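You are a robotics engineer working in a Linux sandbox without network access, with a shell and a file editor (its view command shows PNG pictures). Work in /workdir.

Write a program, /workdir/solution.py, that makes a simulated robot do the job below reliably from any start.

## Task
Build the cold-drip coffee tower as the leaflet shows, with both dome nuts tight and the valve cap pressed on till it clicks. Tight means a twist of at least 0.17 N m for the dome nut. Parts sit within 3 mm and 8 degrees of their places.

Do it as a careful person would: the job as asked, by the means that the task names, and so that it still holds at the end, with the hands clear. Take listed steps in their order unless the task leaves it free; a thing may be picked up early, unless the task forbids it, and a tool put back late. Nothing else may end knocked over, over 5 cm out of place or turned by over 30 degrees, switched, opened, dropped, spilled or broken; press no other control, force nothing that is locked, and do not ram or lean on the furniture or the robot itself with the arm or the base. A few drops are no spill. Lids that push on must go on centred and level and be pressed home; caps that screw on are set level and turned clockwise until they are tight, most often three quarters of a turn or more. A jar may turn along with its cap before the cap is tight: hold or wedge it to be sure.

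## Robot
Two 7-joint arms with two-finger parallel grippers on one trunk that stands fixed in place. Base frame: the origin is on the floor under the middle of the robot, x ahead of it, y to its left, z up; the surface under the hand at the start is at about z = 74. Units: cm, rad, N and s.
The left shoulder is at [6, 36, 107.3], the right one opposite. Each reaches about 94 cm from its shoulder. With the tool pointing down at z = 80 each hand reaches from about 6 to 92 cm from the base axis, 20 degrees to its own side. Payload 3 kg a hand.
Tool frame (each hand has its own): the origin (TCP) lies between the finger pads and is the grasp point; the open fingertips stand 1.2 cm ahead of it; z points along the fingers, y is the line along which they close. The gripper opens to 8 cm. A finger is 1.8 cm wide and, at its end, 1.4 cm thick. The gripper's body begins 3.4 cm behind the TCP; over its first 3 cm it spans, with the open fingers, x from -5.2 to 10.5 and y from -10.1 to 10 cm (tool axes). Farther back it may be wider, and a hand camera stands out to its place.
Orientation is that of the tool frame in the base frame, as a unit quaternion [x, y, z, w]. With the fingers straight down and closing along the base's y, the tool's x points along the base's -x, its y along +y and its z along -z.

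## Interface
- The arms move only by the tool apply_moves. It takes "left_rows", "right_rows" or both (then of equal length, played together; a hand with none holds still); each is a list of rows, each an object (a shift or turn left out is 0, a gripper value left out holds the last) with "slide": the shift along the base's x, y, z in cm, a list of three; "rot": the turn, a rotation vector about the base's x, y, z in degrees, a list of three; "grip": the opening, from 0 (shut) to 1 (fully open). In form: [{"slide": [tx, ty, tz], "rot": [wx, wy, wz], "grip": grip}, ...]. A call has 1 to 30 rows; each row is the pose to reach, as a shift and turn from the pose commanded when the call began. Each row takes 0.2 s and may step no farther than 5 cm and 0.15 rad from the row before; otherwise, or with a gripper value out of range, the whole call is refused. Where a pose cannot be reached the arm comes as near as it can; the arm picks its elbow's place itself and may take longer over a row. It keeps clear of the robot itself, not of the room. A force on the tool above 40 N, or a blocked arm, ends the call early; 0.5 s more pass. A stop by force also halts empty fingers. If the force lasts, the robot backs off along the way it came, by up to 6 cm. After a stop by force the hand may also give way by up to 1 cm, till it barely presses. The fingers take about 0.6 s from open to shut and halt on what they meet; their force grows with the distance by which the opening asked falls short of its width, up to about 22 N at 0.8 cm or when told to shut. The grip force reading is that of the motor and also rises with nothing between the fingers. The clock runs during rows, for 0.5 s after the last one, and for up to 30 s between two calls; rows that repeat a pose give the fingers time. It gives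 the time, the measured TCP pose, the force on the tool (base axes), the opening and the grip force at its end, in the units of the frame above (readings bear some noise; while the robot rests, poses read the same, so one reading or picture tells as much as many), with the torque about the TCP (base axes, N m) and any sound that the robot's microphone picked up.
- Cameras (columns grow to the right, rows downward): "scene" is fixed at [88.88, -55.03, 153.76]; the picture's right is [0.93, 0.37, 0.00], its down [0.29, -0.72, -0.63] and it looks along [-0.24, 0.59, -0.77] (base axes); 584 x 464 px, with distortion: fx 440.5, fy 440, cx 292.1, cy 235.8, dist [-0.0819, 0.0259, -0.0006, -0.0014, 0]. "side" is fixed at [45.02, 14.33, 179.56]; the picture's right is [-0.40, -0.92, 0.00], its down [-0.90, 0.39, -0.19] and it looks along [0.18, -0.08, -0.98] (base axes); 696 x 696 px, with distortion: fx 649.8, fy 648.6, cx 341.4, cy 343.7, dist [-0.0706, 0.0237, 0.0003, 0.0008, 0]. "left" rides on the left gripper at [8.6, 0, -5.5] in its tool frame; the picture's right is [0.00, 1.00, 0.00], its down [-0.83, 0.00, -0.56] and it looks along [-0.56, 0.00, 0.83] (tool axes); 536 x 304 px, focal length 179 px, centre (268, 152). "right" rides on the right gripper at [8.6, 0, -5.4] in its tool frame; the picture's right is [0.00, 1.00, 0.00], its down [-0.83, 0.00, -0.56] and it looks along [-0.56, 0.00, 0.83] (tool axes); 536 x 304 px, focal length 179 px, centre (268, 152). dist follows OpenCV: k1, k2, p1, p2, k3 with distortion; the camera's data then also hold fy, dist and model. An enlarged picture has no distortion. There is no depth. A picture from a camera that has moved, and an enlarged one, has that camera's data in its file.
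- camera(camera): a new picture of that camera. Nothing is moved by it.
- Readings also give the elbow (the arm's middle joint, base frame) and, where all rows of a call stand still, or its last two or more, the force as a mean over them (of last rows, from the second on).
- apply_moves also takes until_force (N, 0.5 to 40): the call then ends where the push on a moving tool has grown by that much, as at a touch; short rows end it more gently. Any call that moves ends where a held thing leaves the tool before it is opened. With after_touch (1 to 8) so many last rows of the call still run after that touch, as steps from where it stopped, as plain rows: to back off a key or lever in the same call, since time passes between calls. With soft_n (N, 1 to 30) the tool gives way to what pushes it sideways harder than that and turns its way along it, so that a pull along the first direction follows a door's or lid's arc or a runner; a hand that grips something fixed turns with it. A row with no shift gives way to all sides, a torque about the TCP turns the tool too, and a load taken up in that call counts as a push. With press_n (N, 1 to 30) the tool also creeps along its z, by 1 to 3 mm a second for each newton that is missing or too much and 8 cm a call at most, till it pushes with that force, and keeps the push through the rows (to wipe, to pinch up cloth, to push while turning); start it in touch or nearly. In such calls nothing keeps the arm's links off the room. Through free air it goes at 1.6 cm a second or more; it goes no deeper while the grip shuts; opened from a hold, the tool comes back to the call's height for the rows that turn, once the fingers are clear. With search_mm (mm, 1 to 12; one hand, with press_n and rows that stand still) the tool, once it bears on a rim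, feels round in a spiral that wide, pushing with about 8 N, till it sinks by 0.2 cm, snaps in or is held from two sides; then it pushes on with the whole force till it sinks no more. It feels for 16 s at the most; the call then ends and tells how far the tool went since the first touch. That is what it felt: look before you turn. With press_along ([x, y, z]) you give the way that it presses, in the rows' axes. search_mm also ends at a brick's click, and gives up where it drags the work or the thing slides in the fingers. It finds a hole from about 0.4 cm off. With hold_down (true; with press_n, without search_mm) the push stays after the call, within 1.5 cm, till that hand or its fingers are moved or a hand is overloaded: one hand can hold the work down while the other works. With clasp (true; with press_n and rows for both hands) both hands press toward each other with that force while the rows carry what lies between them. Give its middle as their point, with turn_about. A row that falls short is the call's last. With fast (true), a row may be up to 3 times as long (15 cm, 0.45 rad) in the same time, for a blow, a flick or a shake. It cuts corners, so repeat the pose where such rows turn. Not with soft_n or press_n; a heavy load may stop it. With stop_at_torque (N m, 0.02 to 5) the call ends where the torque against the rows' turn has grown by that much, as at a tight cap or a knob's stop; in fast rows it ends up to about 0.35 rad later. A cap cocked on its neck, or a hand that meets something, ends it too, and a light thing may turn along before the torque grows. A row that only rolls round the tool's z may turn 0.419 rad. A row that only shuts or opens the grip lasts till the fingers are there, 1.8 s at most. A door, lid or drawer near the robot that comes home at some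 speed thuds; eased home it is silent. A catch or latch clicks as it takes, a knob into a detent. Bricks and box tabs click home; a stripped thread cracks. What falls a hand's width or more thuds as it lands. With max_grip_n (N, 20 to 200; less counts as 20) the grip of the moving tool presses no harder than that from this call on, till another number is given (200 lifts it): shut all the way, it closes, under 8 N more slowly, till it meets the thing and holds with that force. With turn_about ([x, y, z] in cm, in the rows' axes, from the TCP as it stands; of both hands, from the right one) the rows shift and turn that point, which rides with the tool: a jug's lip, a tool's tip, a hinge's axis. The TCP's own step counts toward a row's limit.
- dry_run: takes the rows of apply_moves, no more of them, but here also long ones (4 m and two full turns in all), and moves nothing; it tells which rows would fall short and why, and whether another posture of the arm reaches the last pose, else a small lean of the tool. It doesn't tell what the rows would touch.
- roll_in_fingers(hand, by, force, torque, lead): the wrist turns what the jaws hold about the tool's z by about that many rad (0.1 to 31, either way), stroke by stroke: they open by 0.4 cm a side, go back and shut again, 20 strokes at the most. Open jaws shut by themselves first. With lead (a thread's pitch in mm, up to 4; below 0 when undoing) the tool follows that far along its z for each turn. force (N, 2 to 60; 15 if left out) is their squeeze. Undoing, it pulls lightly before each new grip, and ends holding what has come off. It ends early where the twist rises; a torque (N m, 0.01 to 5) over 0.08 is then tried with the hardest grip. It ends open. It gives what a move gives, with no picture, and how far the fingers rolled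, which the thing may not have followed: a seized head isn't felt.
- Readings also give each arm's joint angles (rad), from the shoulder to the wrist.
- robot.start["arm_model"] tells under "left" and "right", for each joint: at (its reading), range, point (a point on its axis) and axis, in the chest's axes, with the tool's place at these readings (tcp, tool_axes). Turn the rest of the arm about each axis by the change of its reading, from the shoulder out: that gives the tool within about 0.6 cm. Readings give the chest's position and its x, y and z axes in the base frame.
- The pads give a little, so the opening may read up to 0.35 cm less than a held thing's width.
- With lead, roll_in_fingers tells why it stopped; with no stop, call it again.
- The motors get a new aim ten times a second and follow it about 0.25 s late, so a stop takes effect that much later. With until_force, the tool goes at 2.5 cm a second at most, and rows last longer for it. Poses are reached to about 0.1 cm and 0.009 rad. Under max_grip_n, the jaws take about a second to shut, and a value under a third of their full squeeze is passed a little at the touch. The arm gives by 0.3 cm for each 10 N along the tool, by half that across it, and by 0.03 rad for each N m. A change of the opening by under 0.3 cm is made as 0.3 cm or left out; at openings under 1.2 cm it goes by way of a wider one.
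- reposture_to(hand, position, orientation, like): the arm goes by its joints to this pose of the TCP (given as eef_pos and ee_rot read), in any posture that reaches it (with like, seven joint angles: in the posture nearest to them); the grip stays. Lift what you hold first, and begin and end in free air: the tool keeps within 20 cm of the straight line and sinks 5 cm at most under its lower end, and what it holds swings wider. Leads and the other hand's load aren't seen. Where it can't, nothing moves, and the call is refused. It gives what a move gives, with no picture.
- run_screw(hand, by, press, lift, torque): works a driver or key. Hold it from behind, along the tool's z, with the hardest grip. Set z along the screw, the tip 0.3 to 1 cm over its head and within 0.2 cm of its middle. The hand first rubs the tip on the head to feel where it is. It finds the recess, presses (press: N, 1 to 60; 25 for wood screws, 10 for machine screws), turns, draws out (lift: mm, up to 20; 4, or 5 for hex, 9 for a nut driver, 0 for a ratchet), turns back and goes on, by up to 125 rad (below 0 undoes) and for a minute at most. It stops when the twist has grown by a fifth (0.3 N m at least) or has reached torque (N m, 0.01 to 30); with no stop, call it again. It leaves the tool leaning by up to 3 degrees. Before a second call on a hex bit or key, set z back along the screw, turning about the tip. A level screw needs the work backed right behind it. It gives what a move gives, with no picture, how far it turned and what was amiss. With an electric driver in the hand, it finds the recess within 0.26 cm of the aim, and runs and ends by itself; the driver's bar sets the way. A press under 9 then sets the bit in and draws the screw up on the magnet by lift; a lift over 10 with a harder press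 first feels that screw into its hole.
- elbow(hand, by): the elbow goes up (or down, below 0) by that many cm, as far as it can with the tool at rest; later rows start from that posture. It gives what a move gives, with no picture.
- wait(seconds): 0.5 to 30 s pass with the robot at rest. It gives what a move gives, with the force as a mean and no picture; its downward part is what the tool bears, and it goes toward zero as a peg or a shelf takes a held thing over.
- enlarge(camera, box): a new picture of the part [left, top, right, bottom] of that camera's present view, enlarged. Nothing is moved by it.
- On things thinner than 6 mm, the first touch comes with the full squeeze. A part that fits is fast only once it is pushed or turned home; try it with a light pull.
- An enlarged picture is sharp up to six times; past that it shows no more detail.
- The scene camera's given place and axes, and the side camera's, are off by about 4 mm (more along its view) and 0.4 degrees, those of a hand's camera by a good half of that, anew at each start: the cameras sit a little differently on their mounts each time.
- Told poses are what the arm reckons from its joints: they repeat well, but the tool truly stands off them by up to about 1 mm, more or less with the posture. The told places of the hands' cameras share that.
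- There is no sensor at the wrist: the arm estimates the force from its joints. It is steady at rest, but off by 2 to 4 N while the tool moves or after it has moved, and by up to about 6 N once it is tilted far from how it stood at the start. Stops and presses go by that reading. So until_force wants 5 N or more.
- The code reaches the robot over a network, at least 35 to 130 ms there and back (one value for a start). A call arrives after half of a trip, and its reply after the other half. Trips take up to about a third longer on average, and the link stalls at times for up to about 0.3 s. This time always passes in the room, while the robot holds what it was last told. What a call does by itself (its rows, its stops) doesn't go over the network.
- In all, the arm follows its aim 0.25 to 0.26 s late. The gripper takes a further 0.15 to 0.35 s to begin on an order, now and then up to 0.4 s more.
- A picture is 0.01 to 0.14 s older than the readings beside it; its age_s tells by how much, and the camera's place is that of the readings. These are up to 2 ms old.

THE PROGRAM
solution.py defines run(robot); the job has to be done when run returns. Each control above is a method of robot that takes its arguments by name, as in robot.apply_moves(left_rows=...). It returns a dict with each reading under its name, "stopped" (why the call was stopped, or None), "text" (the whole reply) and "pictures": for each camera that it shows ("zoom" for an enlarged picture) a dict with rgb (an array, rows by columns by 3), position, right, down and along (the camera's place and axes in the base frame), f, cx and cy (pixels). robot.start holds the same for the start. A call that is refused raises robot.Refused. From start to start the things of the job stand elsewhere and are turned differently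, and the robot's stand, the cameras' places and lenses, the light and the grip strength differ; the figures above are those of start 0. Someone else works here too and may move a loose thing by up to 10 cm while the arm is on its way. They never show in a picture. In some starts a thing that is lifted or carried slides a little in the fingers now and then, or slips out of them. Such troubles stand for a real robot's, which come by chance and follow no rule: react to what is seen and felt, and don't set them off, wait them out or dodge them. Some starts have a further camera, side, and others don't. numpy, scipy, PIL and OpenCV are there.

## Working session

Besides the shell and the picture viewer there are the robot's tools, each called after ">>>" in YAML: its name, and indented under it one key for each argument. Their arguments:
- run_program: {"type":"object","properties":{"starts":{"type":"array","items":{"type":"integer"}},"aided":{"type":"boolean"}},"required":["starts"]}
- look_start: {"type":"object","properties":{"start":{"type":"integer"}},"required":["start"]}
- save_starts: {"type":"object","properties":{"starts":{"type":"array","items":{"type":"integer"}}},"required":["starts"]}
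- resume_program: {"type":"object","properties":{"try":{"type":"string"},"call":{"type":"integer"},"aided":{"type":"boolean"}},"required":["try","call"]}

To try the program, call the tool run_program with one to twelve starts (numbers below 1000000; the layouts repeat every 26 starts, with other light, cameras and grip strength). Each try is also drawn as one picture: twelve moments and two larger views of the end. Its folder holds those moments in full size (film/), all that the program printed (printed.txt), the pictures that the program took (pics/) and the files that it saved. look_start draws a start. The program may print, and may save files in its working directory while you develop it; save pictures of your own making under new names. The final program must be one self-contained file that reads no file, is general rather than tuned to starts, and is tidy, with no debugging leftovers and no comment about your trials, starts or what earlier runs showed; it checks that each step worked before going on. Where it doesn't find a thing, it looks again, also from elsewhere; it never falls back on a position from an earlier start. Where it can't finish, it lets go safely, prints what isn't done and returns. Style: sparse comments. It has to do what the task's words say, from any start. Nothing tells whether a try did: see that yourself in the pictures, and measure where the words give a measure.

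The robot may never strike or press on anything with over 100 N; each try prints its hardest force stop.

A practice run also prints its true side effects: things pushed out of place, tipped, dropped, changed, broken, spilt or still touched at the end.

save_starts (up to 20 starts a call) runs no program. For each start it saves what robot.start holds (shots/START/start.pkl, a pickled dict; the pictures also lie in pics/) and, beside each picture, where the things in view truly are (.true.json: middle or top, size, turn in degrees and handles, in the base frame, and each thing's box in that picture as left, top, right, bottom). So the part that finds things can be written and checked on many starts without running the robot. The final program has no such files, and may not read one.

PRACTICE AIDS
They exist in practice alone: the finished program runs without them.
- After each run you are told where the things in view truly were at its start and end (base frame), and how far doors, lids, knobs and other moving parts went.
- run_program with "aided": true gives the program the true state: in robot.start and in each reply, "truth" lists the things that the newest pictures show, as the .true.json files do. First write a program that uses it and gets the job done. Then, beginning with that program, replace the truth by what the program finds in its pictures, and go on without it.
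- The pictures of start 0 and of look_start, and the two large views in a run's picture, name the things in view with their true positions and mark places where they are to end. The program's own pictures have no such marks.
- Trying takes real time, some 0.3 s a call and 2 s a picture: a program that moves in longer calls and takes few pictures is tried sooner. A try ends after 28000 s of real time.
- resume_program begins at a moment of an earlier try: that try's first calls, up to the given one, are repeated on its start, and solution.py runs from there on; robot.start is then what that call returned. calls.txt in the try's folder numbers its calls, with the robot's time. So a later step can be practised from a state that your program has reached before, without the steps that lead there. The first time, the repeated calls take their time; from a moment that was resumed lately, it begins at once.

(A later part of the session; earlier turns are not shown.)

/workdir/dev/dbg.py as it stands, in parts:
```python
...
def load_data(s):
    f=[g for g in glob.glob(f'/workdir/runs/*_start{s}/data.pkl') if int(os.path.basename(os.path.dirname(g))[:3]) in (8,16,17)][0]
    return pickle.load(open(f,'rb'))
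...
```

```bash
cd /workdir; cat dev/dbg.py dev/lib.py dev/t4.py dev/t6.py dev/all.sh; cat dev/base0.py dev/e6.py
```

```text
import glob,pickle,json,sys,os,time
sys.path.insert(0,'/workdir/dev')
from mont import mont
def load_data(s):
    f=[g for g in glob.glob(f'/workdir/runs/*_start{s}/data.pkl') if int(os.path.basename(os.path.dirname(g))[:3]) in (8,16,17)][0]
    return pickle.load(open(f,'rb'))
NAMES={'tower base':'base','coffee flask':'flask','flask funnel':'funnel','tower shelf':'shelf','brew glass':'glass','filter disc':'filter','drip sieve':'sieve','dome nut':'nut','water tank':'tank','valve needle':'needle','tank lid':'lid'}
def truth(s):
    o={}
    for f in sorted(glob.glob(f'/workdir/shots/{s}/pics/*.true.json')):
        d=json.load(open(f))['things']
        for t in d: o[(t['name'],tuple(t['centre']))]=t
    return list(o.values())
def true_body(t):
    b=Body(NAMES.get(t['name'],t['name'])); b.T=pose(np.array(t['centre'])-Z*b.height/2,spin(Z,t['yaw'])); b.tilt=t['tilt']; return b
def loadpic(f):
    c=json.load(open(f[:-4]+'.json')); c['rgb']=cv2.imread(f)[...,::-1].copy(); return c
def rgb_of(view):
    g,r,b=np.moveaxis(view.image,2,0); return np.clip(np.exp(np.dstack([g+b/2,g,g+r/2]))-16,0,255).astype(np.uint8)
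def overlay(view,bodies,others=(),k=2,img=None,step=0.25,crop=None):
    im=rgb_of(view) if img is None else img
    im=cv2.resize((255*(im/255.)**.75).astype(np.uint8),None,fx=k,fy=k,interpolation=cv2.INTER_CUBIC)
    al=[]
    for b in bodies:
        P,uv,n,tone,o=view.edges(b,[x for x in list(others)+list(bodies) if x is not b],step); al.append(uv)
        for p,oo in zip((uv+.5)*k-.5,o): cv2.circle(im,(int(p[0]*16),int(p[1]*16)),14,(0,255,0) if oo else (255,255,0),-1,cv2.LINE_AA,4)
    if crop is not None and len(np.vstack(al)):
        a=np.vstack(al); lo=np.maximum((a.min(0)-crop)*k,0).astype(int); hi=((a.max(0)+crop)*k).astype(int); im=im[lo[1]:hi[1],lo[0]:hi[0]]
    return np.ascontiguousarray(im)
def fitsize(im,w,h):
    s=min(w/im.shape[1],h/im.shape[0]); return cv2.resize(im,None,fx=s,fy=s,interpolation=cv2.INTER_AREA if s<1 else cv2.INTER_CUBIC)
def cal_of(s,D=None,verbose=False,use=range(6)):
    D=D or load_data(s); M={}
    tb=[true_body(t) for t in D['start']['truth'] if t['name']=='tower base'][0]
    for h in HANDS:
        vs=[View(p) for p in D['log'] if p['hand']==h and p['tag'] in ['cal%d'%k for k in use]]
        vs+=survey_views(D,{h:np.eye(4) for h in HANDS})[HANDS.index(h)::2]
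        b=tb.at(shifted(tb.T,[.3,-.2,0])); M[h],q=calibrate(b,vs,[])
        if verbose:
            res=[]
            for v in vs:
                v.T=v.told@M[h]; c=b.at(b.T.copy()); fit([c],[v],[],motions_at(c.centre,[Z],[X*.3,Y*.3]),.1); res.append(np.linalg.norm(c.centre-b.centre))
            print(s,h[0],'err',b.centre-tb.centre,round(yaw_of(b.T)-yaw_of(tb.T),1),'q %.2f'%q,M[h][:3,3],np.degrees(rotvec(M[h][:3,:3])),np.array(res))
    return M
def survey_views(D,M):
    out=[]
    for k in range(3):
        for h in HANDS:
            wide=[p for p in D['log'] if p['hand']==h and p['tag']=='wide%d'%k][0]
            tiles=[p for p in D['log'] if p['hand']==h and p['tag']=='survey%d'%k]
            out.append(View(mosaic(wide,tiles),M[h]))
    return out
def views_of(s):
    MM=pickle.load(open('/workdir/dev/mounts.pkl','rb')); D=load_data(s); return survey_views(D,MM[s]),D
def truth_now(s,D):
    o={}
    for t in truth(s): o[(t['name'],tuple(np.round(np.array(t['centre'])/3)))]=t
    for t in D['start']['truth']:
        if not any(np.linalg.norm(np.array(t['centre'])-u['centre'])<1.5 and u['name']==t['name'] for u in o.values()): o[(t['name'],len(o))]=t
    return list(o.values())
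def ortho(V,z=74.5,res=.25,box=(30,104,-70,62)):
    xs=np.arange(box[1],box[0],-res); ys=np.arange(box[3],box[2],-res); g=np.dstack([*np.meshgrid(xs,ys,indexing='ij'),np.full((len(xs),len(ys)),z)])
    best=np.full(g.shape[:2],1e9); out=np.zeros(g.shape,np.uint8)
    for v in V:
        uv=v.project(g); d=np.where(v.shows(uv),np.linalg.norm(g-v.eye,axis=2),1e9); m=d<best; best[m]=d[m]; out[m]=sample(rgb_of(v),uv)[m]
    return out
def world_of(s):
    K=[Body(k,T) for k,T in pickle.load(open('/workdir/dev/found%d.pkl'%s,'rb'))]
    r=[b for b in K if b.kind=='full rack'][0]; K.remove(r); K.append(Body('rack',r.T))
    K+=[Body(k,r.T@pose((x,0,z))) for k,x,z in RACKED]
    return K
def describe(t,part):
    P=part.T@t.hold; Q=t.end@t.hold
    return '%s c%.1f lean %d/%d'%(t.hand[0],t.cost,angle(P[:3,2],-Z),angle(Q[:3,2],-Z))
import glob
for _f in sorted(glob.glob('/workdir/dev/p[0-9]_*.py'))+['/workdir/dev/dbg.py']: exec(compile(open(_f).read(),_f,'exec'))
np.set_printoptions(precision=2,suppress=True,linewidth=170)
exec(open('/workdir/dev/lib.py').read())
for s in map(int,sys.argv[1:]):
    V,D=views_of(s); B=[true_body(t) for t in truth_now(s,D)]; known=[]; line=''; t=time.time()
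    for kind in ('base','full rack','leaflet','shelf','shelf','holder','tank','glass','flask','lid','sieve','funnel','filter','cap','nut','nut'):
        F=search(kind,V,known)
        if not F: line+=' %s NONE'%kind; continue
        m,b=F[0]; rest=[p for p in F if np.linalg.norm(p[1].centre-b.centre)>3]
        C=[o for o in B if o.kind==kind]; e=-1
        if C:
            o=min(C,key=lambda o:np.linalg.norm(b.centre-o.centre)); e=np.linalg.norm(b.centre-o.centre); dt=angle(b.T[:3,2],Z)-o.tilt
            if e<3: B.remove(o)
        line+=' %s %d/%d%s'%(kind[:4],m*100,100*rest[0][0] if rest else 0,' E%.1f,%d'%(e,dt) if (e>.35 or e>0 and abs(dt)>3) and kind!='nut' else '')
        known.append(b)
    print(s,'%.0fs'%(time.time()-t),line,flush=True); pickle.dump([(b.kind,b.T) for b in known],open('dev/found%d.pkl'%s,'wb'))
    mont([overlay(V[i],known,k=1,step=.4)[::-1,::-1] for i in (4,5,2,1)],'v/s%d.png'%s,2)
exec(open('/workdir/dev/lib.py').read())
for s in map(int,sys.argv[1:]):
    V,D=views_of(s); A={h:Arm(D['start'],h) for h in HANDS}; K=world_of(s); base=K[0]; loose=[b for b in K if b.kind in GRIPS]; fixed=[b for b in K if b.kind not in GRIPS]
    C=clutter_map(V,K); im=ortho(V,res=.4,box=WORKTOP); im[C[::-1,::-1][:im.shape[0],:im.shape[1]]==0]=(255,0,255); cv2.imwrite('v/c%d.png'%s,im)
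    t=time.time(); line=''; posts={}
    for kind,side,z in STEPS:
        g=GRIPS[kind]; seat=Body(kind,base.T@pose((side*POST_X,0,z))); best=None
        for part in [b for b in loose if b.kind==kind]:
            sc=Scene(fixed+[b for b in loose if b is not part],clutter=C)
            goal=NutSite(A,seat,sc,2.5,posts[side]) if kind=='nut' else Site(A,seat.at(shifted(seat.T,g.drop*Z)),sc,g.depth+1.2)
            F=transfers(Site(A,part,sc),goal)
            if best is None or price(F)<price(best[0]): best=(F,part,goal)
        F,part,goal=best; loose.remove(part); fixed.append(seat); posts[side]=seat if 'post' in kind else posts.get(side)
        if not F: line+=' | %s NONE (%d,%d)'%(kind,*part.centre[:2])
        elif F[0].cost>6 or kind=='nut': line+=' | %s %s'%(kind,describe(F[0],part))
        if kind=='nut':
            line+=' '+str(['%.1f'%goal.ratings(h,FEW_PITCHES)[0].min() for h in HANDS])
            if F: line+=' st%s'%np.round(posts[side].T[:3,:3]@goal.steady[F[0].hand,F[0].pitches][:3,2],1)
    print(s,'base(%d,%d,%d)'%(*base.centre[:2],yaw_of(base.T)),'%.0fs'%(time.time()-t),line,flush=True)
export OMP_NUM_THREADS=1 OPENBLAS_NUM_THREADS=1; (python3 dev/$1.py 0 1 2 3 4 5 6 7 8 9 > v/o1.txt 2>&1 &  python3 dev/$1.py 10 11 12 13 14 15 16 17 18 19 > v/o2.txt 2>&1; wait); cat v/o1.txt v/o2.txt
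import numpy as np, time, pickle
from scipy.spatial.transform import Rotation as Rot
DOWN=np.diag([-1.,1,-1])
def rz(a): return Rot.from_euler('z',a,degrees=True).as_matrix()
def ry(a): return Rot.from_euler('y',a,degrees=True).as_matrix()
def rx(a): return Rot.from_euler('x',a,degrees=True).as_matrix()
CAM_P=np.array([8.6,0,-5.5]); CAM_A=np.array([-0.562,0,0.827])
class Bot:
    def __init__(s,robot):
        s.r=robot; s.st=dict(robot.start)
    def up(s,r):
        s.st.update({k:v for k,v in r.items()}); return r
    def pose(s,h): return np.array(s.st[h+'_eef_pos']),Rot.from_quat(s.st[h+'_ee_rot']).as_matrix()
    def move(s,h,p=None,R=None,grip=None,step=4.0,**kw):
        p0,R0=s.pose(h)
        p=p0 if p is None else np.array(p,float); R=R0 if R is None else R
        d=p-p0; w=Rot.from_matrix(R@R0.T).as_rotvec()
        n=max(1,int(np.ceil(max(np.linalg.norm(d)/step,np.linalg.norm(w)/0.14))))
        if n>30:
            s.move(h,p0+d/2,Rot.from_rotvec(w/2).as_matrix()@R0,grip,step,**kw); p0,R0=s.pose(h); d=p-p0; w=Rot.from_matrix(R@R0.T).as_rotvec(); n=30
        rows=[{'slide':list(map(float,d*(i+1)/n)),'rot':list(map(float,np.degrees(w)*(i+1)/n))} for i in range(n)]
        if grip is not None:
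            for r in rows: r['grip']=grip
        r=s.up(s.r.apply_moves(**{h+'_rows':rows},**kw))
        if r['stopped']: print('STOP',r['stopped'])
        if r['stopped'] and not kw: raise RuntimeError('stop')
        return r
    def grip(s,h,g,**kw):
        return s.up(s.r.apply_moves(**{h+'_rows':[{'grip':g}]},**kw))
    def zoom(s,cam,pt,half):
        c=s.r.camera(camera=cam)['pictures'][cam]
        return s.zoomc(cam,c,pt,half)
    def zoomc(s,cam,c,pt,half):
        d=np.array(pt)-c['position']; z=d@c['along']
        u=c['cx']+c['f']*(d@c['right'])/z; v=c['cy']+c['f']*(d@c['down'])/z
        k=half*c['f']/z
        H,W=c['rgb'].shape[:2]
        return s.r.enlarge(camera=cam,box=[max(0,u-k),max(0,v-k),min(W,u+k),min(H,v+k)])['pictures']['zoom']
    def aim(s,h,pt,dist,yaw=0,pitch=0):
        R=rz(yaw)@ry(-pitch)@DOWN
        p=np.array(pt)-R@CAM_A*dist-R@CAM_P
        return s.move(h,p,R)
def run(robot):
    b=Bot(robot); log=[]; path=[]
    def both(pl,Rl,pr,Rr):
        rows={}
        D={}
        for h,p,R in(('left',pl,Rl),('right',pr,Rr)):
            p0,R0=b.pose(h); D[h]=(np.array(p)-p0,Rot.from_matrix(R@R0.T).as_rotvec())
        n=int(max(max(np.linalg.norm(d)/4.5,np.linalg.norm(w)/.14) for d,w in D.values()))+1
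        b.up(robot.apply_moves(**{h+'_rows':[{'slide':list(d*min(1,(i+1)/n)),'rot':list(np.degrees(w)*min(1,(i+1)/n))} for i in range(n+1)] for h,(d,w) in D.items()}))
        note('both')
    def note(tag): path.append((tag,{k:v for k,v in b.st.items() if k.startswith(('left','right','clock','chest'))}))
    def shot(h,box,tag):
        r=robot.enlarge(camera=h,box=box); z=r['pictures']['zoom']
        log.append(dict(z,hand=h,tag=tag,tool=(b.st[h+'_eef_pos'],b.st[h+'_ee_rot']),q=b.st[h+'_joint angles']))
    def full(h,tag):
        r=robot.camera(camera=h); z=r['pictures'][h]
        log.append(dict(z,hand=h,tag=tag,tool=(b.st[h+'_eef_pos'],b.st[h+'_ee_rot']),q=b.st[h+'_joint angles']))
        return z
    note('start')
    for k,(pl,pr) in enumerate((((46,40),(46,-8)),((46,8),(46,-42)),((64,26),(64,-26)))):
        both([*pl,112],DOWN,[*pr,112],DOWN)
        for h in('left','right'):
            full(h,'wide%d'%k)
            for u in(90,268):
                for v in(0,101): shot(h,[u,v,u+178,v+101],'survey%d'%k)
    B=[t for t in robot.start['truth'] if t['name']=='tower base'][0]['centre']
    B=np.array([B[0],B[1],76.8])
    for h,sg in(('left',1),('right',-1)):
        if sg==1: both([B[0]-5,B[1]+10,110],DOWN,[44,-46,112],DOWN)
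        else: both([44,46,112],DOWN,[B[0]-5,B[1]-10,110],DOWN)
        for k,(z,yaw,pitch) in enumerate(((96,50,0),(96,-40,0),(96,-130,0),(108,-90,0),(108,0,0),(98,0,25))):
            R=rz(sg*yaw)@ry(-pitch)@DOWN
            b.move(h,[B[0]-pitch*.5,B[1],z],R); note(h)
            c=full(h,'calwide%d'%k)
            note(h)
            P=B+(rz([t for t in robot.start['truth'] if t['name']=='tower base'][0]['yaw'])@np.array([[a*10.3,e*5.8,zz] for a in(-1,1) for e in(-1,1) for zz in(-2.8,1)]).T).T
            d=P-c['position']; zz=d@c['along']; u=c['cx']+c['f']*(d@c['right'])/zz; v=c['cy']+c['f']*(d@c['down'])/zz
            shot(h,[max(0,u.min()),max(0,v.min()),min(536,u.max()),min(304,v.max())],'cal%d'%k)
    t=time.time()
    b.up(robot.reposture_to(hand='right',position=[50,-35,110],orientation=[0,1,0,0],like=[0,0,0,2.2,0,1.0,0])); note('repost'); print(b.st['text'][-700:],time.time()-t)
    pickle.dump(dict(log=log,path=path,start={k:v for k,v in robot.start.items()}),open('data.pkl','wb'))
```

View /workdir/start0/pics/000_scene.png

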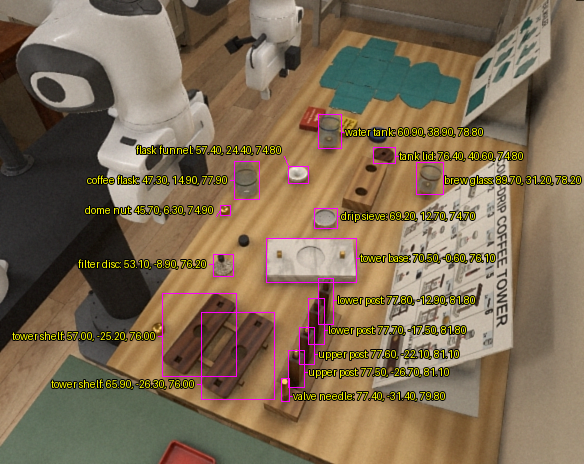

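```bash
cd /workdir; cat dev/e5.py; echo ------; cat dev/e9.py; echo -----; cat dev/e10.py; ls runs; cat runs/007_start2/printed.txt | head -70
```

```text
def run(robot):
    b=Bot(robot)
    def truth(n):
        r=robot.camera(camera='side'); r2=robot.camera(camera='scene')
        o={}
        for t in r['truth']+r2['truth']:
            if t['name']==n: o[tuple(t['centre'])]=t
        return list(o.values())
    def rep(h,r,tag):
        extra=[l for l in r['text'].split('\n') if not l.startswith(('left_','right_','chest','clock','left joints','right joints'))]
        print('  ',tag,r[h+'_eef_pos'],r[h+'_wrist_force'],r[h+'_torque'],r[h+'_gripper_width'],extra)
    def pick(h,xy,zg,yaw,g=1.0,top=104):
        R=rz(yaw)@DOWN
        p=b.pose(h)[0]; b.move(h,[p[0],p[1],max(p[2],top)])
        b.move(h,[xy[0],xy[1],max(p[2],top)],R,grip=g)
        b.move(h,[xy[0],xy[1],zg+3]); b.move(h,[xy[0],xy[1],zg+3]); b.move(h,[xy[0],xy[1],zg],step=1)
        r=b.grip(h,0.0); rep(h,r,'grip'); 
        b.move(h,[xy[0],xy[1],zg+4],step=1); b.move(h,[xy[0],xy[1],top])
    def place(h,xy,z,yaw,depth,top,g,press=8,release=True):
        R=rz(yaw)@DOWN
        p=b.pose(h)[0]; b.move(h,[p[0],p[1],top]); b.move(h,[xy[0],xy[1],top],R)
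        b.move(h,[xy[0],xy[1],z+depth+.7],R); r=b.move(h,[xy[0],xy[1],z+depth+.7],R); rep(h,r,'hover')
        r=b.move(h,[xy[0],xy[1],z-(.6 if press else 0)],R,step=.3,until_force=press or 6); print('   expect',round(z,2)); rep(h,r,'down')
        if release:
            r=b.grip(h,g); rep(h,r,'open'); p=b.pose(h)[0]; b.move(h,p+[0,0,3],step=1); b.move(h,[p[0],p[1],top])
    def park(h): b.move(h,[42,48 if h=='left' else -48,b.pose(h)[0][2]],DOWN);b.move(h,[42,48 if h=='left' else -48,115],DOWN)
    def show(n): print(n,[(t['centre'],t['yaw'],t['tilt']) for t in truth(n)])
    park('left');park('right')
    B=truth('tower base')[0]; C=np.array(B['centre'][:2]); Y=B['yaw']; U=rz(Y)[:2,0]*6.8
    c=lambda n:truth(n)[0]['centre']
    pick('left',c('coffee flask'),79.3,0); place('left',C,79.3+2.4,0,.5,100,1); park('left'); show('coffee flask')
    pick('left',c('flask funnel'),75.6,0); place('left',C,75.6+9.4,0,.8,100,1); park('left'); show('flask funnel')
    P=sorted(truth('lower post'),key=lambda t:-t['centre'][1])
    for t,s in zip(P,(1,-1)):
        pick('right',t['centre'],85.2,t['yaw']%180,.45); place('right',C+s*U,85.2+1.8,Y,1.5,104,.45)
    park('right'); show('lower post')
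    t=max(truth('tower shelf'),key=lambda t:t['centre'][0])
    pick('right',t['centre'],76.6,t['yaw']%180); place('right',C,89.1,Y,2.6,104,1); park('right'); show('tower shelf')
    pick('left',c('brew glass'),80.5,0); place('left',C,80.5+12.5,0,2.6,106,1); park('left'); show('brew glass')
    pick('right',c('filter disc'),78.8,0,.5); place('right',C,96.1,0,4,108,.5,press=0); park('right'); show('filter disc')
    pick('left',c('drip sieve'),75.5,0); place('left',C,75.5+20.3,0,.6,106,1); park('left'); show('drip sieve')
    P=sorted(truth('upper post'),key=lambda t:-t['centre'][1])
    for t,s in zip(P,(1,-1)):
        pick('right',t['centre'],84.2,t['yaw']%180,.45,110); place('right',C+s*U,84.2+14.1,Y,1.5,110,.45)
    park('right'); show('upper post')
    t=min(truth('tower shelf'),key=lambda t:t['centre'][2])
    pick('right',t['centre'],76.6,t['yaw']%180); place('right',C,100.4,Y,2.1,108,1); park('right'); show('tower shelf')
    pick('right',c('dome nut'),75.4,90,.55); place('right',C-U,100.4+1.4,0,1.1,108,1,release=False)
    show('dome nut')
    for i in range(3):
        r=b.up(robot.roll_in_fingers(hand='right',by=25,force=20,torque=.25,lead=1.0)); rep('right',r,'roll'); show('dome nut')
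    p=b.pose('right')[0]; b.move('right',p+[0,0,6],step=1); park('right')
    pick('left',c('water tank'),81.5,0,top=112); place('left',C,81.5+23.8,0,2.6,112,1); park('left'); show('water tank')
    pick('right',c('valve needle'),84.6,90,.35,112); place('right',C,110,0,8,120,.35); park('right'); show('valve needle')
    pick('left',c('tank lid'),75.5,0,top=115); place('left',C,108.2,0,4,115,1); park('left'); show('tank lid')
    pick('right',[53.65,-4.15],75.4,0,.55,100); b.move('right',[50,-15,115]); place('right',C,110,0,3,115,.55,release=False)
    for f in (10,15,20,28):
        r=b.up(robot.apply_moves(right_rows=[{}]*8,press_n=f)); rep('right',r,'press%d'%f)
    b.grip('right',.6); b.move('right',b.pose('right')[0]+[0,0,5]); park('right')
    b.aim('right',[C[0],C[1],105],40,60,45); b.zoom('right',[C[0],C[1],104],8)
------
def run(robot):
    b=Bot(robot)
    def truth(n):
        r=robot.camera(camera='side'); r2=robot.camera(camera='scene')
        o={}
        for t in r['truth']+r2['truth']:
            if t['name']==n: o[tuple(t['centre'])]=t
        return list(o.values())
    def rep(h,r,tag):
        extra=[l[:90] for l in r['text'].split('\n') if not l.startswith(('left_','right_','chest','clock','left joints','right joints'))]
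        print('  ',tag,r['clock'],r[h+'_eef_pos'],r[h+'_wrist_force'],r[h+'_torque'],r[h+'_gripper_width'],r[h+'_joint angles'][6],extra)
    def show(n): print(n,[(t['centre'],t['yaw'],t['tilt']) for t in truth(n)])
    def st(): show('dome nut'); show('upper post'); show('tower shelf')
    def pick(h,xy,zg,yaw,g=1.0,top=104):
        R=rz(yaw)@DOWN
        p=b.pose(h)[0]; b.move(h,[p[0],p[1],max(p[2],top)])
        b.move(h,[xy[0],xy[1],max(p[2],top)],R,grip=g)
        b.move(h,[xy[0],xy[1],zg+3]); b.move(h,[xy[0],xy[1],zg+3]); b.move(h,[xy[0],xy[1],zg],step=1)
        r=b.grip(h,0.0); rep(h,r,'grip'); 
        b.move(h,[xy[0],xy[1],zg+4],step=1); b.move(h,[xy[0],xy[1],top])
    def place(h,xy,z,yaw,depth,top,g,press=8,release=True):
        R=rz(yaw)@DOWN
        p=b.pose(h)[0]; b.move(h,[p[0],p[1],top]); b.move(h,[xy[0],xy[1],top],R)
        b.move(h,[xy[0],xy[1],z+depth+.7],R); r=b.move(h,[xy[0],xy[1],z+depth+.7],R); rep(h,r,'hover')
        r=b.move(h,[xy[0],xy[1],z-(.6 if press else 0)],R,step=.3,until_force=press or 6); print('   expect',round(z,2)); rep(h,r,'down')
        if release:
            r=b.grip(h,g); rep(h,r,'open'); p=b.pose(h)[0]; b.move(h,p+[0,0,3],step=1); b.move(h,[p[0],p[1],top])
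    def park(h):
        b.up(robot.reposture_to(hand=h,position=[45,45 if h=='left' else -45,120],orientation=[0,1,0,0],like=[0,0,0,2.2,0,1.0,0]))

    c=lambda n:truth(n)[0]['centre']
    C=[67.95,-3.43]
    b.up(robot.wait(seconds=.5))
    pick('left',c('tank lid'),75.5,0,top=116); place('left',C,108.2,0,4,116,1); park('left'); show('tank lid'); show('valve needle')
    pick('right',[53.65,-4.15],75.4,0,.55,100); b.move('right',[50,-15,116]); place('right',C,109,0,3,116,.55,release=False)
    for f in (6,10,15,20,25,30):
        r=b.up(robot.apply_moves(right_rows=[{}]*6,press_n=f)); rep('right',r,'press%d'%f)
    r=b.move('right',b.pose('right')[0]+[0,0,.8],step=.2); rep('right',r,'pull'); show('valve needle'); show('water tank')
    r=b.move('right',b.pose('right')[0]+[0,0,-1.5],step=.2,until_force=6); rep('right',r,'back'); show('valve needle')
    b.grip('right',.6); b.move('right',b.pose('right')[0]+[0,0,5]); park('right')
    b.aim('right',[C[0],C[1],107],25,60,45); b.zoom('right',[C[0],C[1],107],5)
    b.aim('right',[C[0],C[1],95],45,80,45); b.zoom('right',[C[0],C[1],93],20); park('right')
-----
def run(robot):
    b=Bot(robot)
    def st():
        o={}
        for c in('side','scene'):
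            for t in robot.camera(camera=c)['truth']:
                if t['name'] in('upper post','lower post'): o[t['name'][:2]+('F' if t['centre'][0]>68 else 'N')]=(t['centre'][1],int(t['yaw']%360),t['tilt'])
                if t['name']=='tower shelf' and t['centre'][2]>95: o['sh']=(t['centre'][1],int(t['yaw']%360),t['tilt'])
        return ' '.join('%s%s'%kv for kv in sorted(o.items()))
    h='right'
    def rep(r,tag,s=True): print(tag,r[h+'_eef_pos'],'F',r[h+'_wrist_force'],'T',r[h+'_torque'][2],'q7 %.0f'%np.degrees(r[h+'_joint angles'][6]),r[h+'_gripper_width'],'S' if r['stopped'] else '',r.get('heard',''),st() if s else '')
    def turn(deg,step,s=True,**kw):
        n=int(np.ceil(abs(deg)/step))
        r=b.up(robot.apply_moves(right_rows=[{'rot':[0,0,deg*(i+1)/n]} for i in range(n)],**kw))
        if s is not None: rep(r,'turn %g %s'%(deg,kw.get('press_n','')),s)
        return r
    b.up(robot.wait(seconds=.5))
    b.move(h,b.pose(h)[0]+[0,0,10]); like=[0,0,0,2.2,0,1.0,0]
    b.up(robot.reposture_to(hand=h,position=[41,-37.8,105],orientation=[0,1,0,0],like=like))
    b.move(h,[40.95,-37.77,80],DOWN,grip=.6);b.move(h,[40.95,-37.77,75.6],DOWN,step=1); b.grip(h,0.); b.grip(h,.6); turn(90,20,None); rep(b.grip(h,0.),'grip',False)
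    b.move(h,[40.95,-37.77,80],step=1); b.move(h,[45,-30,108]); 
    R=b.pose(h)[1]
    b.move(h,[74.72,-2.52,108],R); b.move(h,[74.72,-2.52,104],R); b.move(h,[74.72,-2.52,104],R)
    rep(b.move(h,[74.72,-2.52,101.6],R,step=.3,until_force=7),'down')
    done=False
    for k in range(12):
        b.grip(h,.45); turn(np.degrees(b.st[h+'_joint angles'][6])*1.05+180,23,None); b.grip(h,0.)
        r=turn(-260,20,False,press_n=8,stop_at_torque=.2)
        if r['stopped']:
            T=[]
            for i in range(12):
                if b.st[h+'_joint angles'][6]>1.85: break
                r=turn(-4,2,press_n=8,hold_down=True); T.append(r[h+'_torque'][2])
                if len(T)>=3 and np.mean(T[-3:])<.1: break
                if len(T)>=3 and np.mean(T[-3:])>.27: done=True; break
            if done: break
    for i in range(5): turn(3,1)
    rep(b.grip(h,.5),'open'); b.move(h,b.pose(h)[0]+[0,0,5]); print(st())
002_start0
003_start0
004_start0
005_start3
006_start0
007_start2
008_start1
008_start10
008_start15
008_start16
008_start3
008_start6
009_start2
010_start2
011_start2
012_start2
013_start2
014_start2
015_start2
016_start0
016_start2
016_start4
016_start5
016_start7
016_start8
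016_start9
017_start11
017_start12
017_start13
017_start14
017_start17
017_start18
017_start19
   grip [58.89, 21.86, 79.25] [-0.6, 0.0, 1.1] [-0.11, -0.03, 0.1] 5.78 []
   hover [67.99, -3.34, 82.87] [0.1, 0.1, -1.1] [0.02, 0.04, 0.0] 5.78 []
STOP stopped in row 6 (left hand): the force on the tool changed by as much as was asked; the commanded pose now lies on the row's line, as far along as the tool got
   expect 81.7
   down [68.0, -3.4, 81.55] [-0.4, 0.1, 0.9] [0.04, -0.1, 0.04] 5.78 ["stopped in row 6 (left hand): the force on the tool changed by as much as was asked; the commanded pose now lies on the row's line, as far along as the tool got"]
   open [68.0, -3.4, 81.55] [-0.5, 0.0, 0.8] [0.07, -0.07, 0.04] 7.98 []
coffee flask [([68.0, -3.5, 80.2], -152.0, 0)]
   grip [56.72, 9.01, 75.65] [-0.8, -0.6, 0.7] [0.03, -0.08, 0.01] 5.05 []
   hover [67.97, -3.44, 86.48] [-0.4, 0.6, 0.3] [-0.01, -0.06, 0.03] 5.05 []
STOP stopped in row 7 (left hand): the force on the tool changed by as much as was asked; the commanded pose now lies on the row's line, as far along as the tool got
   expect 85.0
   down [68.04, -3.38, 84.96] [-0.3, -0.7, 2.0] [0.04, 0.03, -0.01] 5.05 ["stopped in row 7 (left hand): the force on the tool changed by as much as was asked; the commanded pose now lies on the row's line, as far along as the tool got"]
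   open [68.04, -3.38, 84.96] [-0.3, -0.7, 1.4] [0.02, 0.01, -0.01] 8.02 []
flask funnel [([68.1, -3.4, 84.1], -152.0, 0)]
   grip [74.74, -19.48, 85.32] [1.8, -1.2, 2.5] [0.14, 0.2, 0.03] 1.98 []
   hover [74.73, -2.48, 89.19] [0.4, -0.8, -0.4] [0.04, 0.19, 0.05] 1.98 []
STOP stopped in row 10 (right hand): the force on the tool changed by as much as was asked; the commanded pose now lies on the row's line, as far along as the tool got
   expect 87.0
   down [74.78, -2.49, 87.13] [0.6, -1.4, -0.8] [0.08, 0.11, 0.09] 1.98 ["stopped in row 10 (right hand): the force on the tool changed by as much as was asked; the commanded pose now lies on the row's line, as far along as the tool got"]
   open [74.78, -2.49, 87.14] [0.5, -1.4, -0.9] [0.1, 0.1, 0.1] 3.57 []
   grip [74.14, -24.02, 85.33] [0.8, -1.4, 2.7] [0.12, 0.16, 0.01] 1.98 []
   hover [61.29, -4.31, 89.22] [0.5, -2.1, -1.0] [0.17, 0.08, 0.1] 1.98 []
STOP stopped in row 10 (right hand): the force on the tool changed by as much as was asked; the commanded pose now lies on the row's line, as far along as the tool got
   expect 87.0
   down [61.28, -4.29, 87.12] [1.0, -2.1, -0.1] [0.28, 0.05, 0.07] 1.98 ["stopped in row 10 (right hand): the force on the tool changed by as much as was asked; the commanded pose now lies on the row's line, as far along as the tool got"]
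   open [61.26, -4.42, 87.12] [0.6, -1.8, -0.8] [0.08, 0.16, 0.13] 3.57 []
lower post [([74.7, -2.5, 83.6], -172.0, 0), ([61.2, -4.3, 83.6], -172.0, 0)]
   grip [59.47, -27.25, 76.66] [1.8, -1.2, -0.4] [0.21, 0.27, 0.0] 5.55 []
   hover [67.94, -3.38, 92.43] [0.9, -1.5, -0.4] [0.08, 0.22, -0.02] 5.55 []
STOP stopped in row 14 (right hand): the force on the tool changed by as much as was asked; the commanded pose now lies on the row's line, as far along as the tool got
   expect 89.1
   down [68.04, -3.38, 89.08] [0.0, -1.1, 0.3] [0.06, -0.03, -0.02] 5.55 ["stopped in row 14 (right hand): the force on the tool changed by as much as was asked; the commanded pose now lies on the row's line, as far along as the tool got"]
   open [68.04, -3.38, 89.08] [0.0, -1.0, 0.2] [0.03, 0.04, -0.01] 8.02 []
tower shelf [([48.9, -28.2, 76.0], -76.0, 0), ([67.9, -3.4, 88.4], -172.0, 0)]
   grip [71.02, 36.06, 80.49] [0.0, 0.3, 1.3] [-0.07, -0.1, 0.0] 5.17 []
   hover [68.05, -3.34, 96.26] [-0.8, 0.4, 0.7] [-0.1, -0.12, 0.05] 5.17 []
   expect 93.0
   down [68.06, -3.47, 92.9] [-1.4, 1.1, 7.5] [0.12, 0.11, -0.01] 5.17 []
   open [68.07, -3.46, 92.89] [0.1, 0.3, 0.6] [0.01, 0.07, 0.0] 7.94 []
brew glass [([68.0, -3.5, 90.6], -16.0, 0)]
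   grip [42.47, -13.31, 78.85] [-0.3, -0.4, -1.2] [0.02, 0.0, 0.08] 1.29 []
   hover [68.0, -3.39, 100.73] [1.2, -1.8, -1.5] [0.19, 0.24, 0.13] 1.29 []
   expect 96.1
   down [67.99, -3.46, 96.15] [0.8, -1.6, -0.6] [0.15, 0.19, 0.14] 1.29 []
   open [68.0, -3.46, 96.15] [1.2, -0.8, -0.6] [0.08, 0.14, 0.13] 3.99 []
filter disc [([68.0, -3.5, 91.7], -152.0, 0)]
   grip [49.88, 26.29, 75.5] [0.0, 0.6, 1.8] [0.01, 0.04, 0.0] 5.36 []
   hover [67.96, -3.35, 97.03] [0.3, 0.6, 0.4] [-0.13, -0.01, -0.02] 5.36 []
STOP stopped in row 7 (left hand): the force on the tool changed by as much as was asked; the commanded pose now lies on the row's line, as far along as the tool got
   expect 95.8
   down [68.03, -3.4, 95.67] [-0.9, 0.1, 1.5] [0.02, -0.14, -0.13] 5.36 ["stopped in row 7 (left hand): the force on the tool changed by as much as was asked; the commanded pose now lies on the row's line, as far along as the tool got"]
   open [68.02, -3.4, 95.66] [-0.8, 0.2, 1.3] [-0.02, -0.11, -0.13] 7.94 []
drip sieve [([68.0, -3.4, 94.9], 80.0, 0)]
   grip [73.43, -28.66, 84.17] [0.1, -1.5, 0.8] [0.19, 0.11, 0.06] 1.98 []
   hover [74.75, -2.43, 100.53] [1.3, -0.6, -1.6] [0.01, 0.13, 0.05] 1.98 []
STOP stopped in row 10 (right hand): the force on the tool changed by as much as was asked; the commanded pose now lies on the row's line, as far along as the tool got
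   expect 98.3
   down [74.72, -2.45, 98.14] [0.3, -1.0, -0.8] [0.09, 0.17, 0.14] 1.98 ["stopped in row 10 (right hand): the force on the tool changed by as much as was asked; the commanded pose now lies on the row's line, as far along as the tool got"]
   open [74.71, -2.45, 98.14] [0.8, -0.8, -0.8] [0.07, 0.12, 0.17] 3.57 []
   grip [72.84, -33.05, 84.24] [0.1, -2.0, 0.6] [0.04, 0.11, 0.09] 1.98 []
   hover [61.35, -4.37, 100.41] [0.6, -1.5, 0.3] [0.21, 0.1, 0.02] 1.98 []
STOP stopped in row 10 (right hand): the force on the tool changed by as much as was asked; the commanded pose now lies on the row's line, as far along as the tool got
   expect 98.3
   down [61.31, -4.27, 98.24] [0.7, -2.1, 0.0] [0.2, 0.09, 0.09] 1.98 ["stopped in row 10 (right hand): the force on the tool changed by as much as was asked; the commanded pose now lies on the row's line, as far along as the tool got"]
   open [61.22, -4.34, 98.22] [0.9, -1.9, -0.3] [0.12, 0.11, 0.09] 3.57 []
upper post [([74.8, -2.5, 95.1], -172.0, 0), ([61.2, -4.3, 95.1], -172.0, 0)]
   grip [48.87, -28.22, 76.58] [0.5, -0.4, -0.9] [-0.02, 0.01, 0.09] 5.55 []
   hover [67.99, -3.46, 103.27] [1.8, -2.1, -2.9] [0.15, 0.22, 0.01] 5.55 []
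STOP stopped in row 12 (right hand): the force on the tool changed by as much as was asked; the commanded pose now lies on the row's line, as far along as the tool got
   expect 100.4
```

```bash
cd /workdir; df -h . | tail -1; ls runs/017_start11 runs/017_start11/pics | head -30; cat runs/017_start11/calls.txt | head -12; cat runs/017_start11/pics/$(ls runs/017_start11/pics | grep json | sed -n 8p); cat > dev/tmp.py <<'E'
exec(open('/workdir/dev/lib.py').read())
for s in range(0,20,2):
    D=load_data(s); w=[p for p in D['log'] if p['tag']=='wide0']; c=[p for p in D['log'] if p['tag']=='cal0'][0]
    print(s,[(p['f'],p['cx'],p['cy'],'dist' in p,p['rgb'].shape) for p in w],c['rgb'].shape,c['f'],list(D['start']['pictures']), D['start']['left_eef_pos'],D['start']['right_eef_pos'],D['start']['chest position'])
print({k:v for k,v in w[0].items() if k!='rgb'})
E
python3 dev/tmp.py
```

```text
/dev/vda        252G  3.0G   79G   4% /
runs/017_start11:
calls.txt
data.pkl
film
film.png
pics
printed.txt
solution.py

runs/017_start11/pics:
000_left.json
000_left.png
000_right.json
000_right.png
000_scene.json
000_scene.png
000_side.json
000_side.png
002_left.json
002_left.png
003_zoom.json
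003_zoom.png
004_zoom.json
004_zoom.png
005_zoom.json
005_zoom.png
006_zoom.json
006_zoom.png
007_right.json
007_right.png
1 1.8 s apply_moves
2 1.9 s camera
3 2.0 s enlarge
4 2.0 s enlarge
5 2.1 s enlarge
6 2.2 s enlarge
7 2.3 s camera
8 2.4 s enlarge
9 2.5 s enlarge
10 2.6 s enlarge
11 2.6 s enlarge
12 5.2 s apply_moves
{"position": [37.46, 39.91, 117.59], "right": [-0.0005, 1.0, 0.0004], "down": [0.8269, 0.0002, 0.5624], "along": [0.5624, 0.0006, -0.8269], "f": 539.8, "cx": 0.1, "cy": 457.5, "age_s": 0.033}0 [(179.3, 268.0, 152.0, False, (304, 536, 3)), (179.3, 268.0, 152.0, False, (304, 536, 3))] (304, 536, 3) 318.4 ['scene', 'right', 'left', 'side'] [52.95, 22.3, 102.27] [54.83, -18.34, 106.94] [0.0, -0.01, 107.3]
2 [(179.3, 268.0, 152.0, False, (304, 536, 3)), (179.3, 268.0, 152.0, False, (304, 536, 3))] (304, 536, 3) 318.4 ['scene', 'right', 'left', 'side'] [65.45, 23.33, 103.89] [56.3, -36.55, 105.47] [0.01, -0.01, 107.31]
4 [(179.3, 268.0, 152.0, False, (304, 536, 3)), (179.3, 268.0, 152.0, False, (304, 536, 3))] (304, 536, 3) 317.1 ['scene', 'right', 'left', 'side'] [51.15, 25.42, 107.56] [60.2, -33.8, 104.13] [-0.0, -0.0, 107.29]
6 [(179.3, 268.0, 152.0, False, (304, 536, 3)), (179.3, 268.0, 152.0, False, (304, 536, 3))] (304, 536, 3) 327.4 ['scene', 'right', 'left', 'side'] [64.11, 27.81, 109.0] [57.3, -32.88, 99.73] [0.01, 0.01, 107.31]
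8 [(179.3, 268.0, 152.0, False, (304, 536, 3)), (179.3, 268.0, 152.0, False, (304, 536, 3))] (304, 536, 3) 356.6 ['scene', 'right', 'left', 'side'] [53.9, 17.67, 105.75] [34.85, -66.53, 99.68] [-0.01, -0.0, 107.29]
10 [(179.3, 268.0, 152.0, False, (304, 536, 3)), (179.3, 268.0, 152.0, False, (304, 536, 3))] (304, 536, 3) 315.9 ['scene', 'right', 'left', 'side'] [49.87, 16.72, 107.27] [44.14, -30.56, 109.61] [-0.01, -0.0, 107.29]
12 [(179.3, 268.0, 152.0, False, (304, 536, 3)), (179.3, 268.0, 152.0, False, (304, 536, 3))] (304, 536, 3) 316.2 ['scene', 'right', 'left', 'side'] [61.09, 25.45, 102.5] [57.21, -16.08, 105.81] [0.01, 0.0, 107.3]
14 [(179.3, 268.0, 152.0, False, (304, 536, 3)), (179.3, 268.0, 152.0, False, (304, 536, 3))] (304, 536, 3) 318.1 ['scene', 'right', 'left', 'side'] [59.35, 26.59, 101.39] [60.38, -28.82, 103.71] [0.0, -0.01, 107.28]
16 [(179.3, 268.0, 152.0, False, (304, 536, 3)), (179.3, 268.0, 152.0, False, (304, 536, 3))] (304, 536, 3) 318.4 ['scene', 'right', 'left', 'side'] [52.12, 39.51, 105.85] [58.06, -16.75, 107.21] [-0.01, 0.01, 107.31]
18 [(179.3, 268.0, 152.0, False, (304, 536, 3)), (179.3, 268.0, 152.0, False, (304, 536, 3))] (304, 536, 3) 317.9 ['scene', 'right', 'left', 'side'] [48.14, 6.72, 103.08] [41.74, -32.66, 105.78] [0.01, -0.0, 107.3]
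{'position': array([ 37.39,  39.99, 117.55]), 'right': array([-0.,  1.,  0.]), 'down': array([0.83, 0.  , 0.56]), 'along': array([ 0.56,  0.  , -0.83]), 'f': 179.3, 'cx': 268.0, 'cy': 152.0, 'age_s': 0.02, 'hand': 'left', 'tag': 'wide0', 'tool': ([45.94, 39.97, 111.97], [0.0, 1.0, 0.001, -0.001]), 'q': [0.197, -0.501, -0.258, 2.428, -0.134, 1.206, 0.017]}
```

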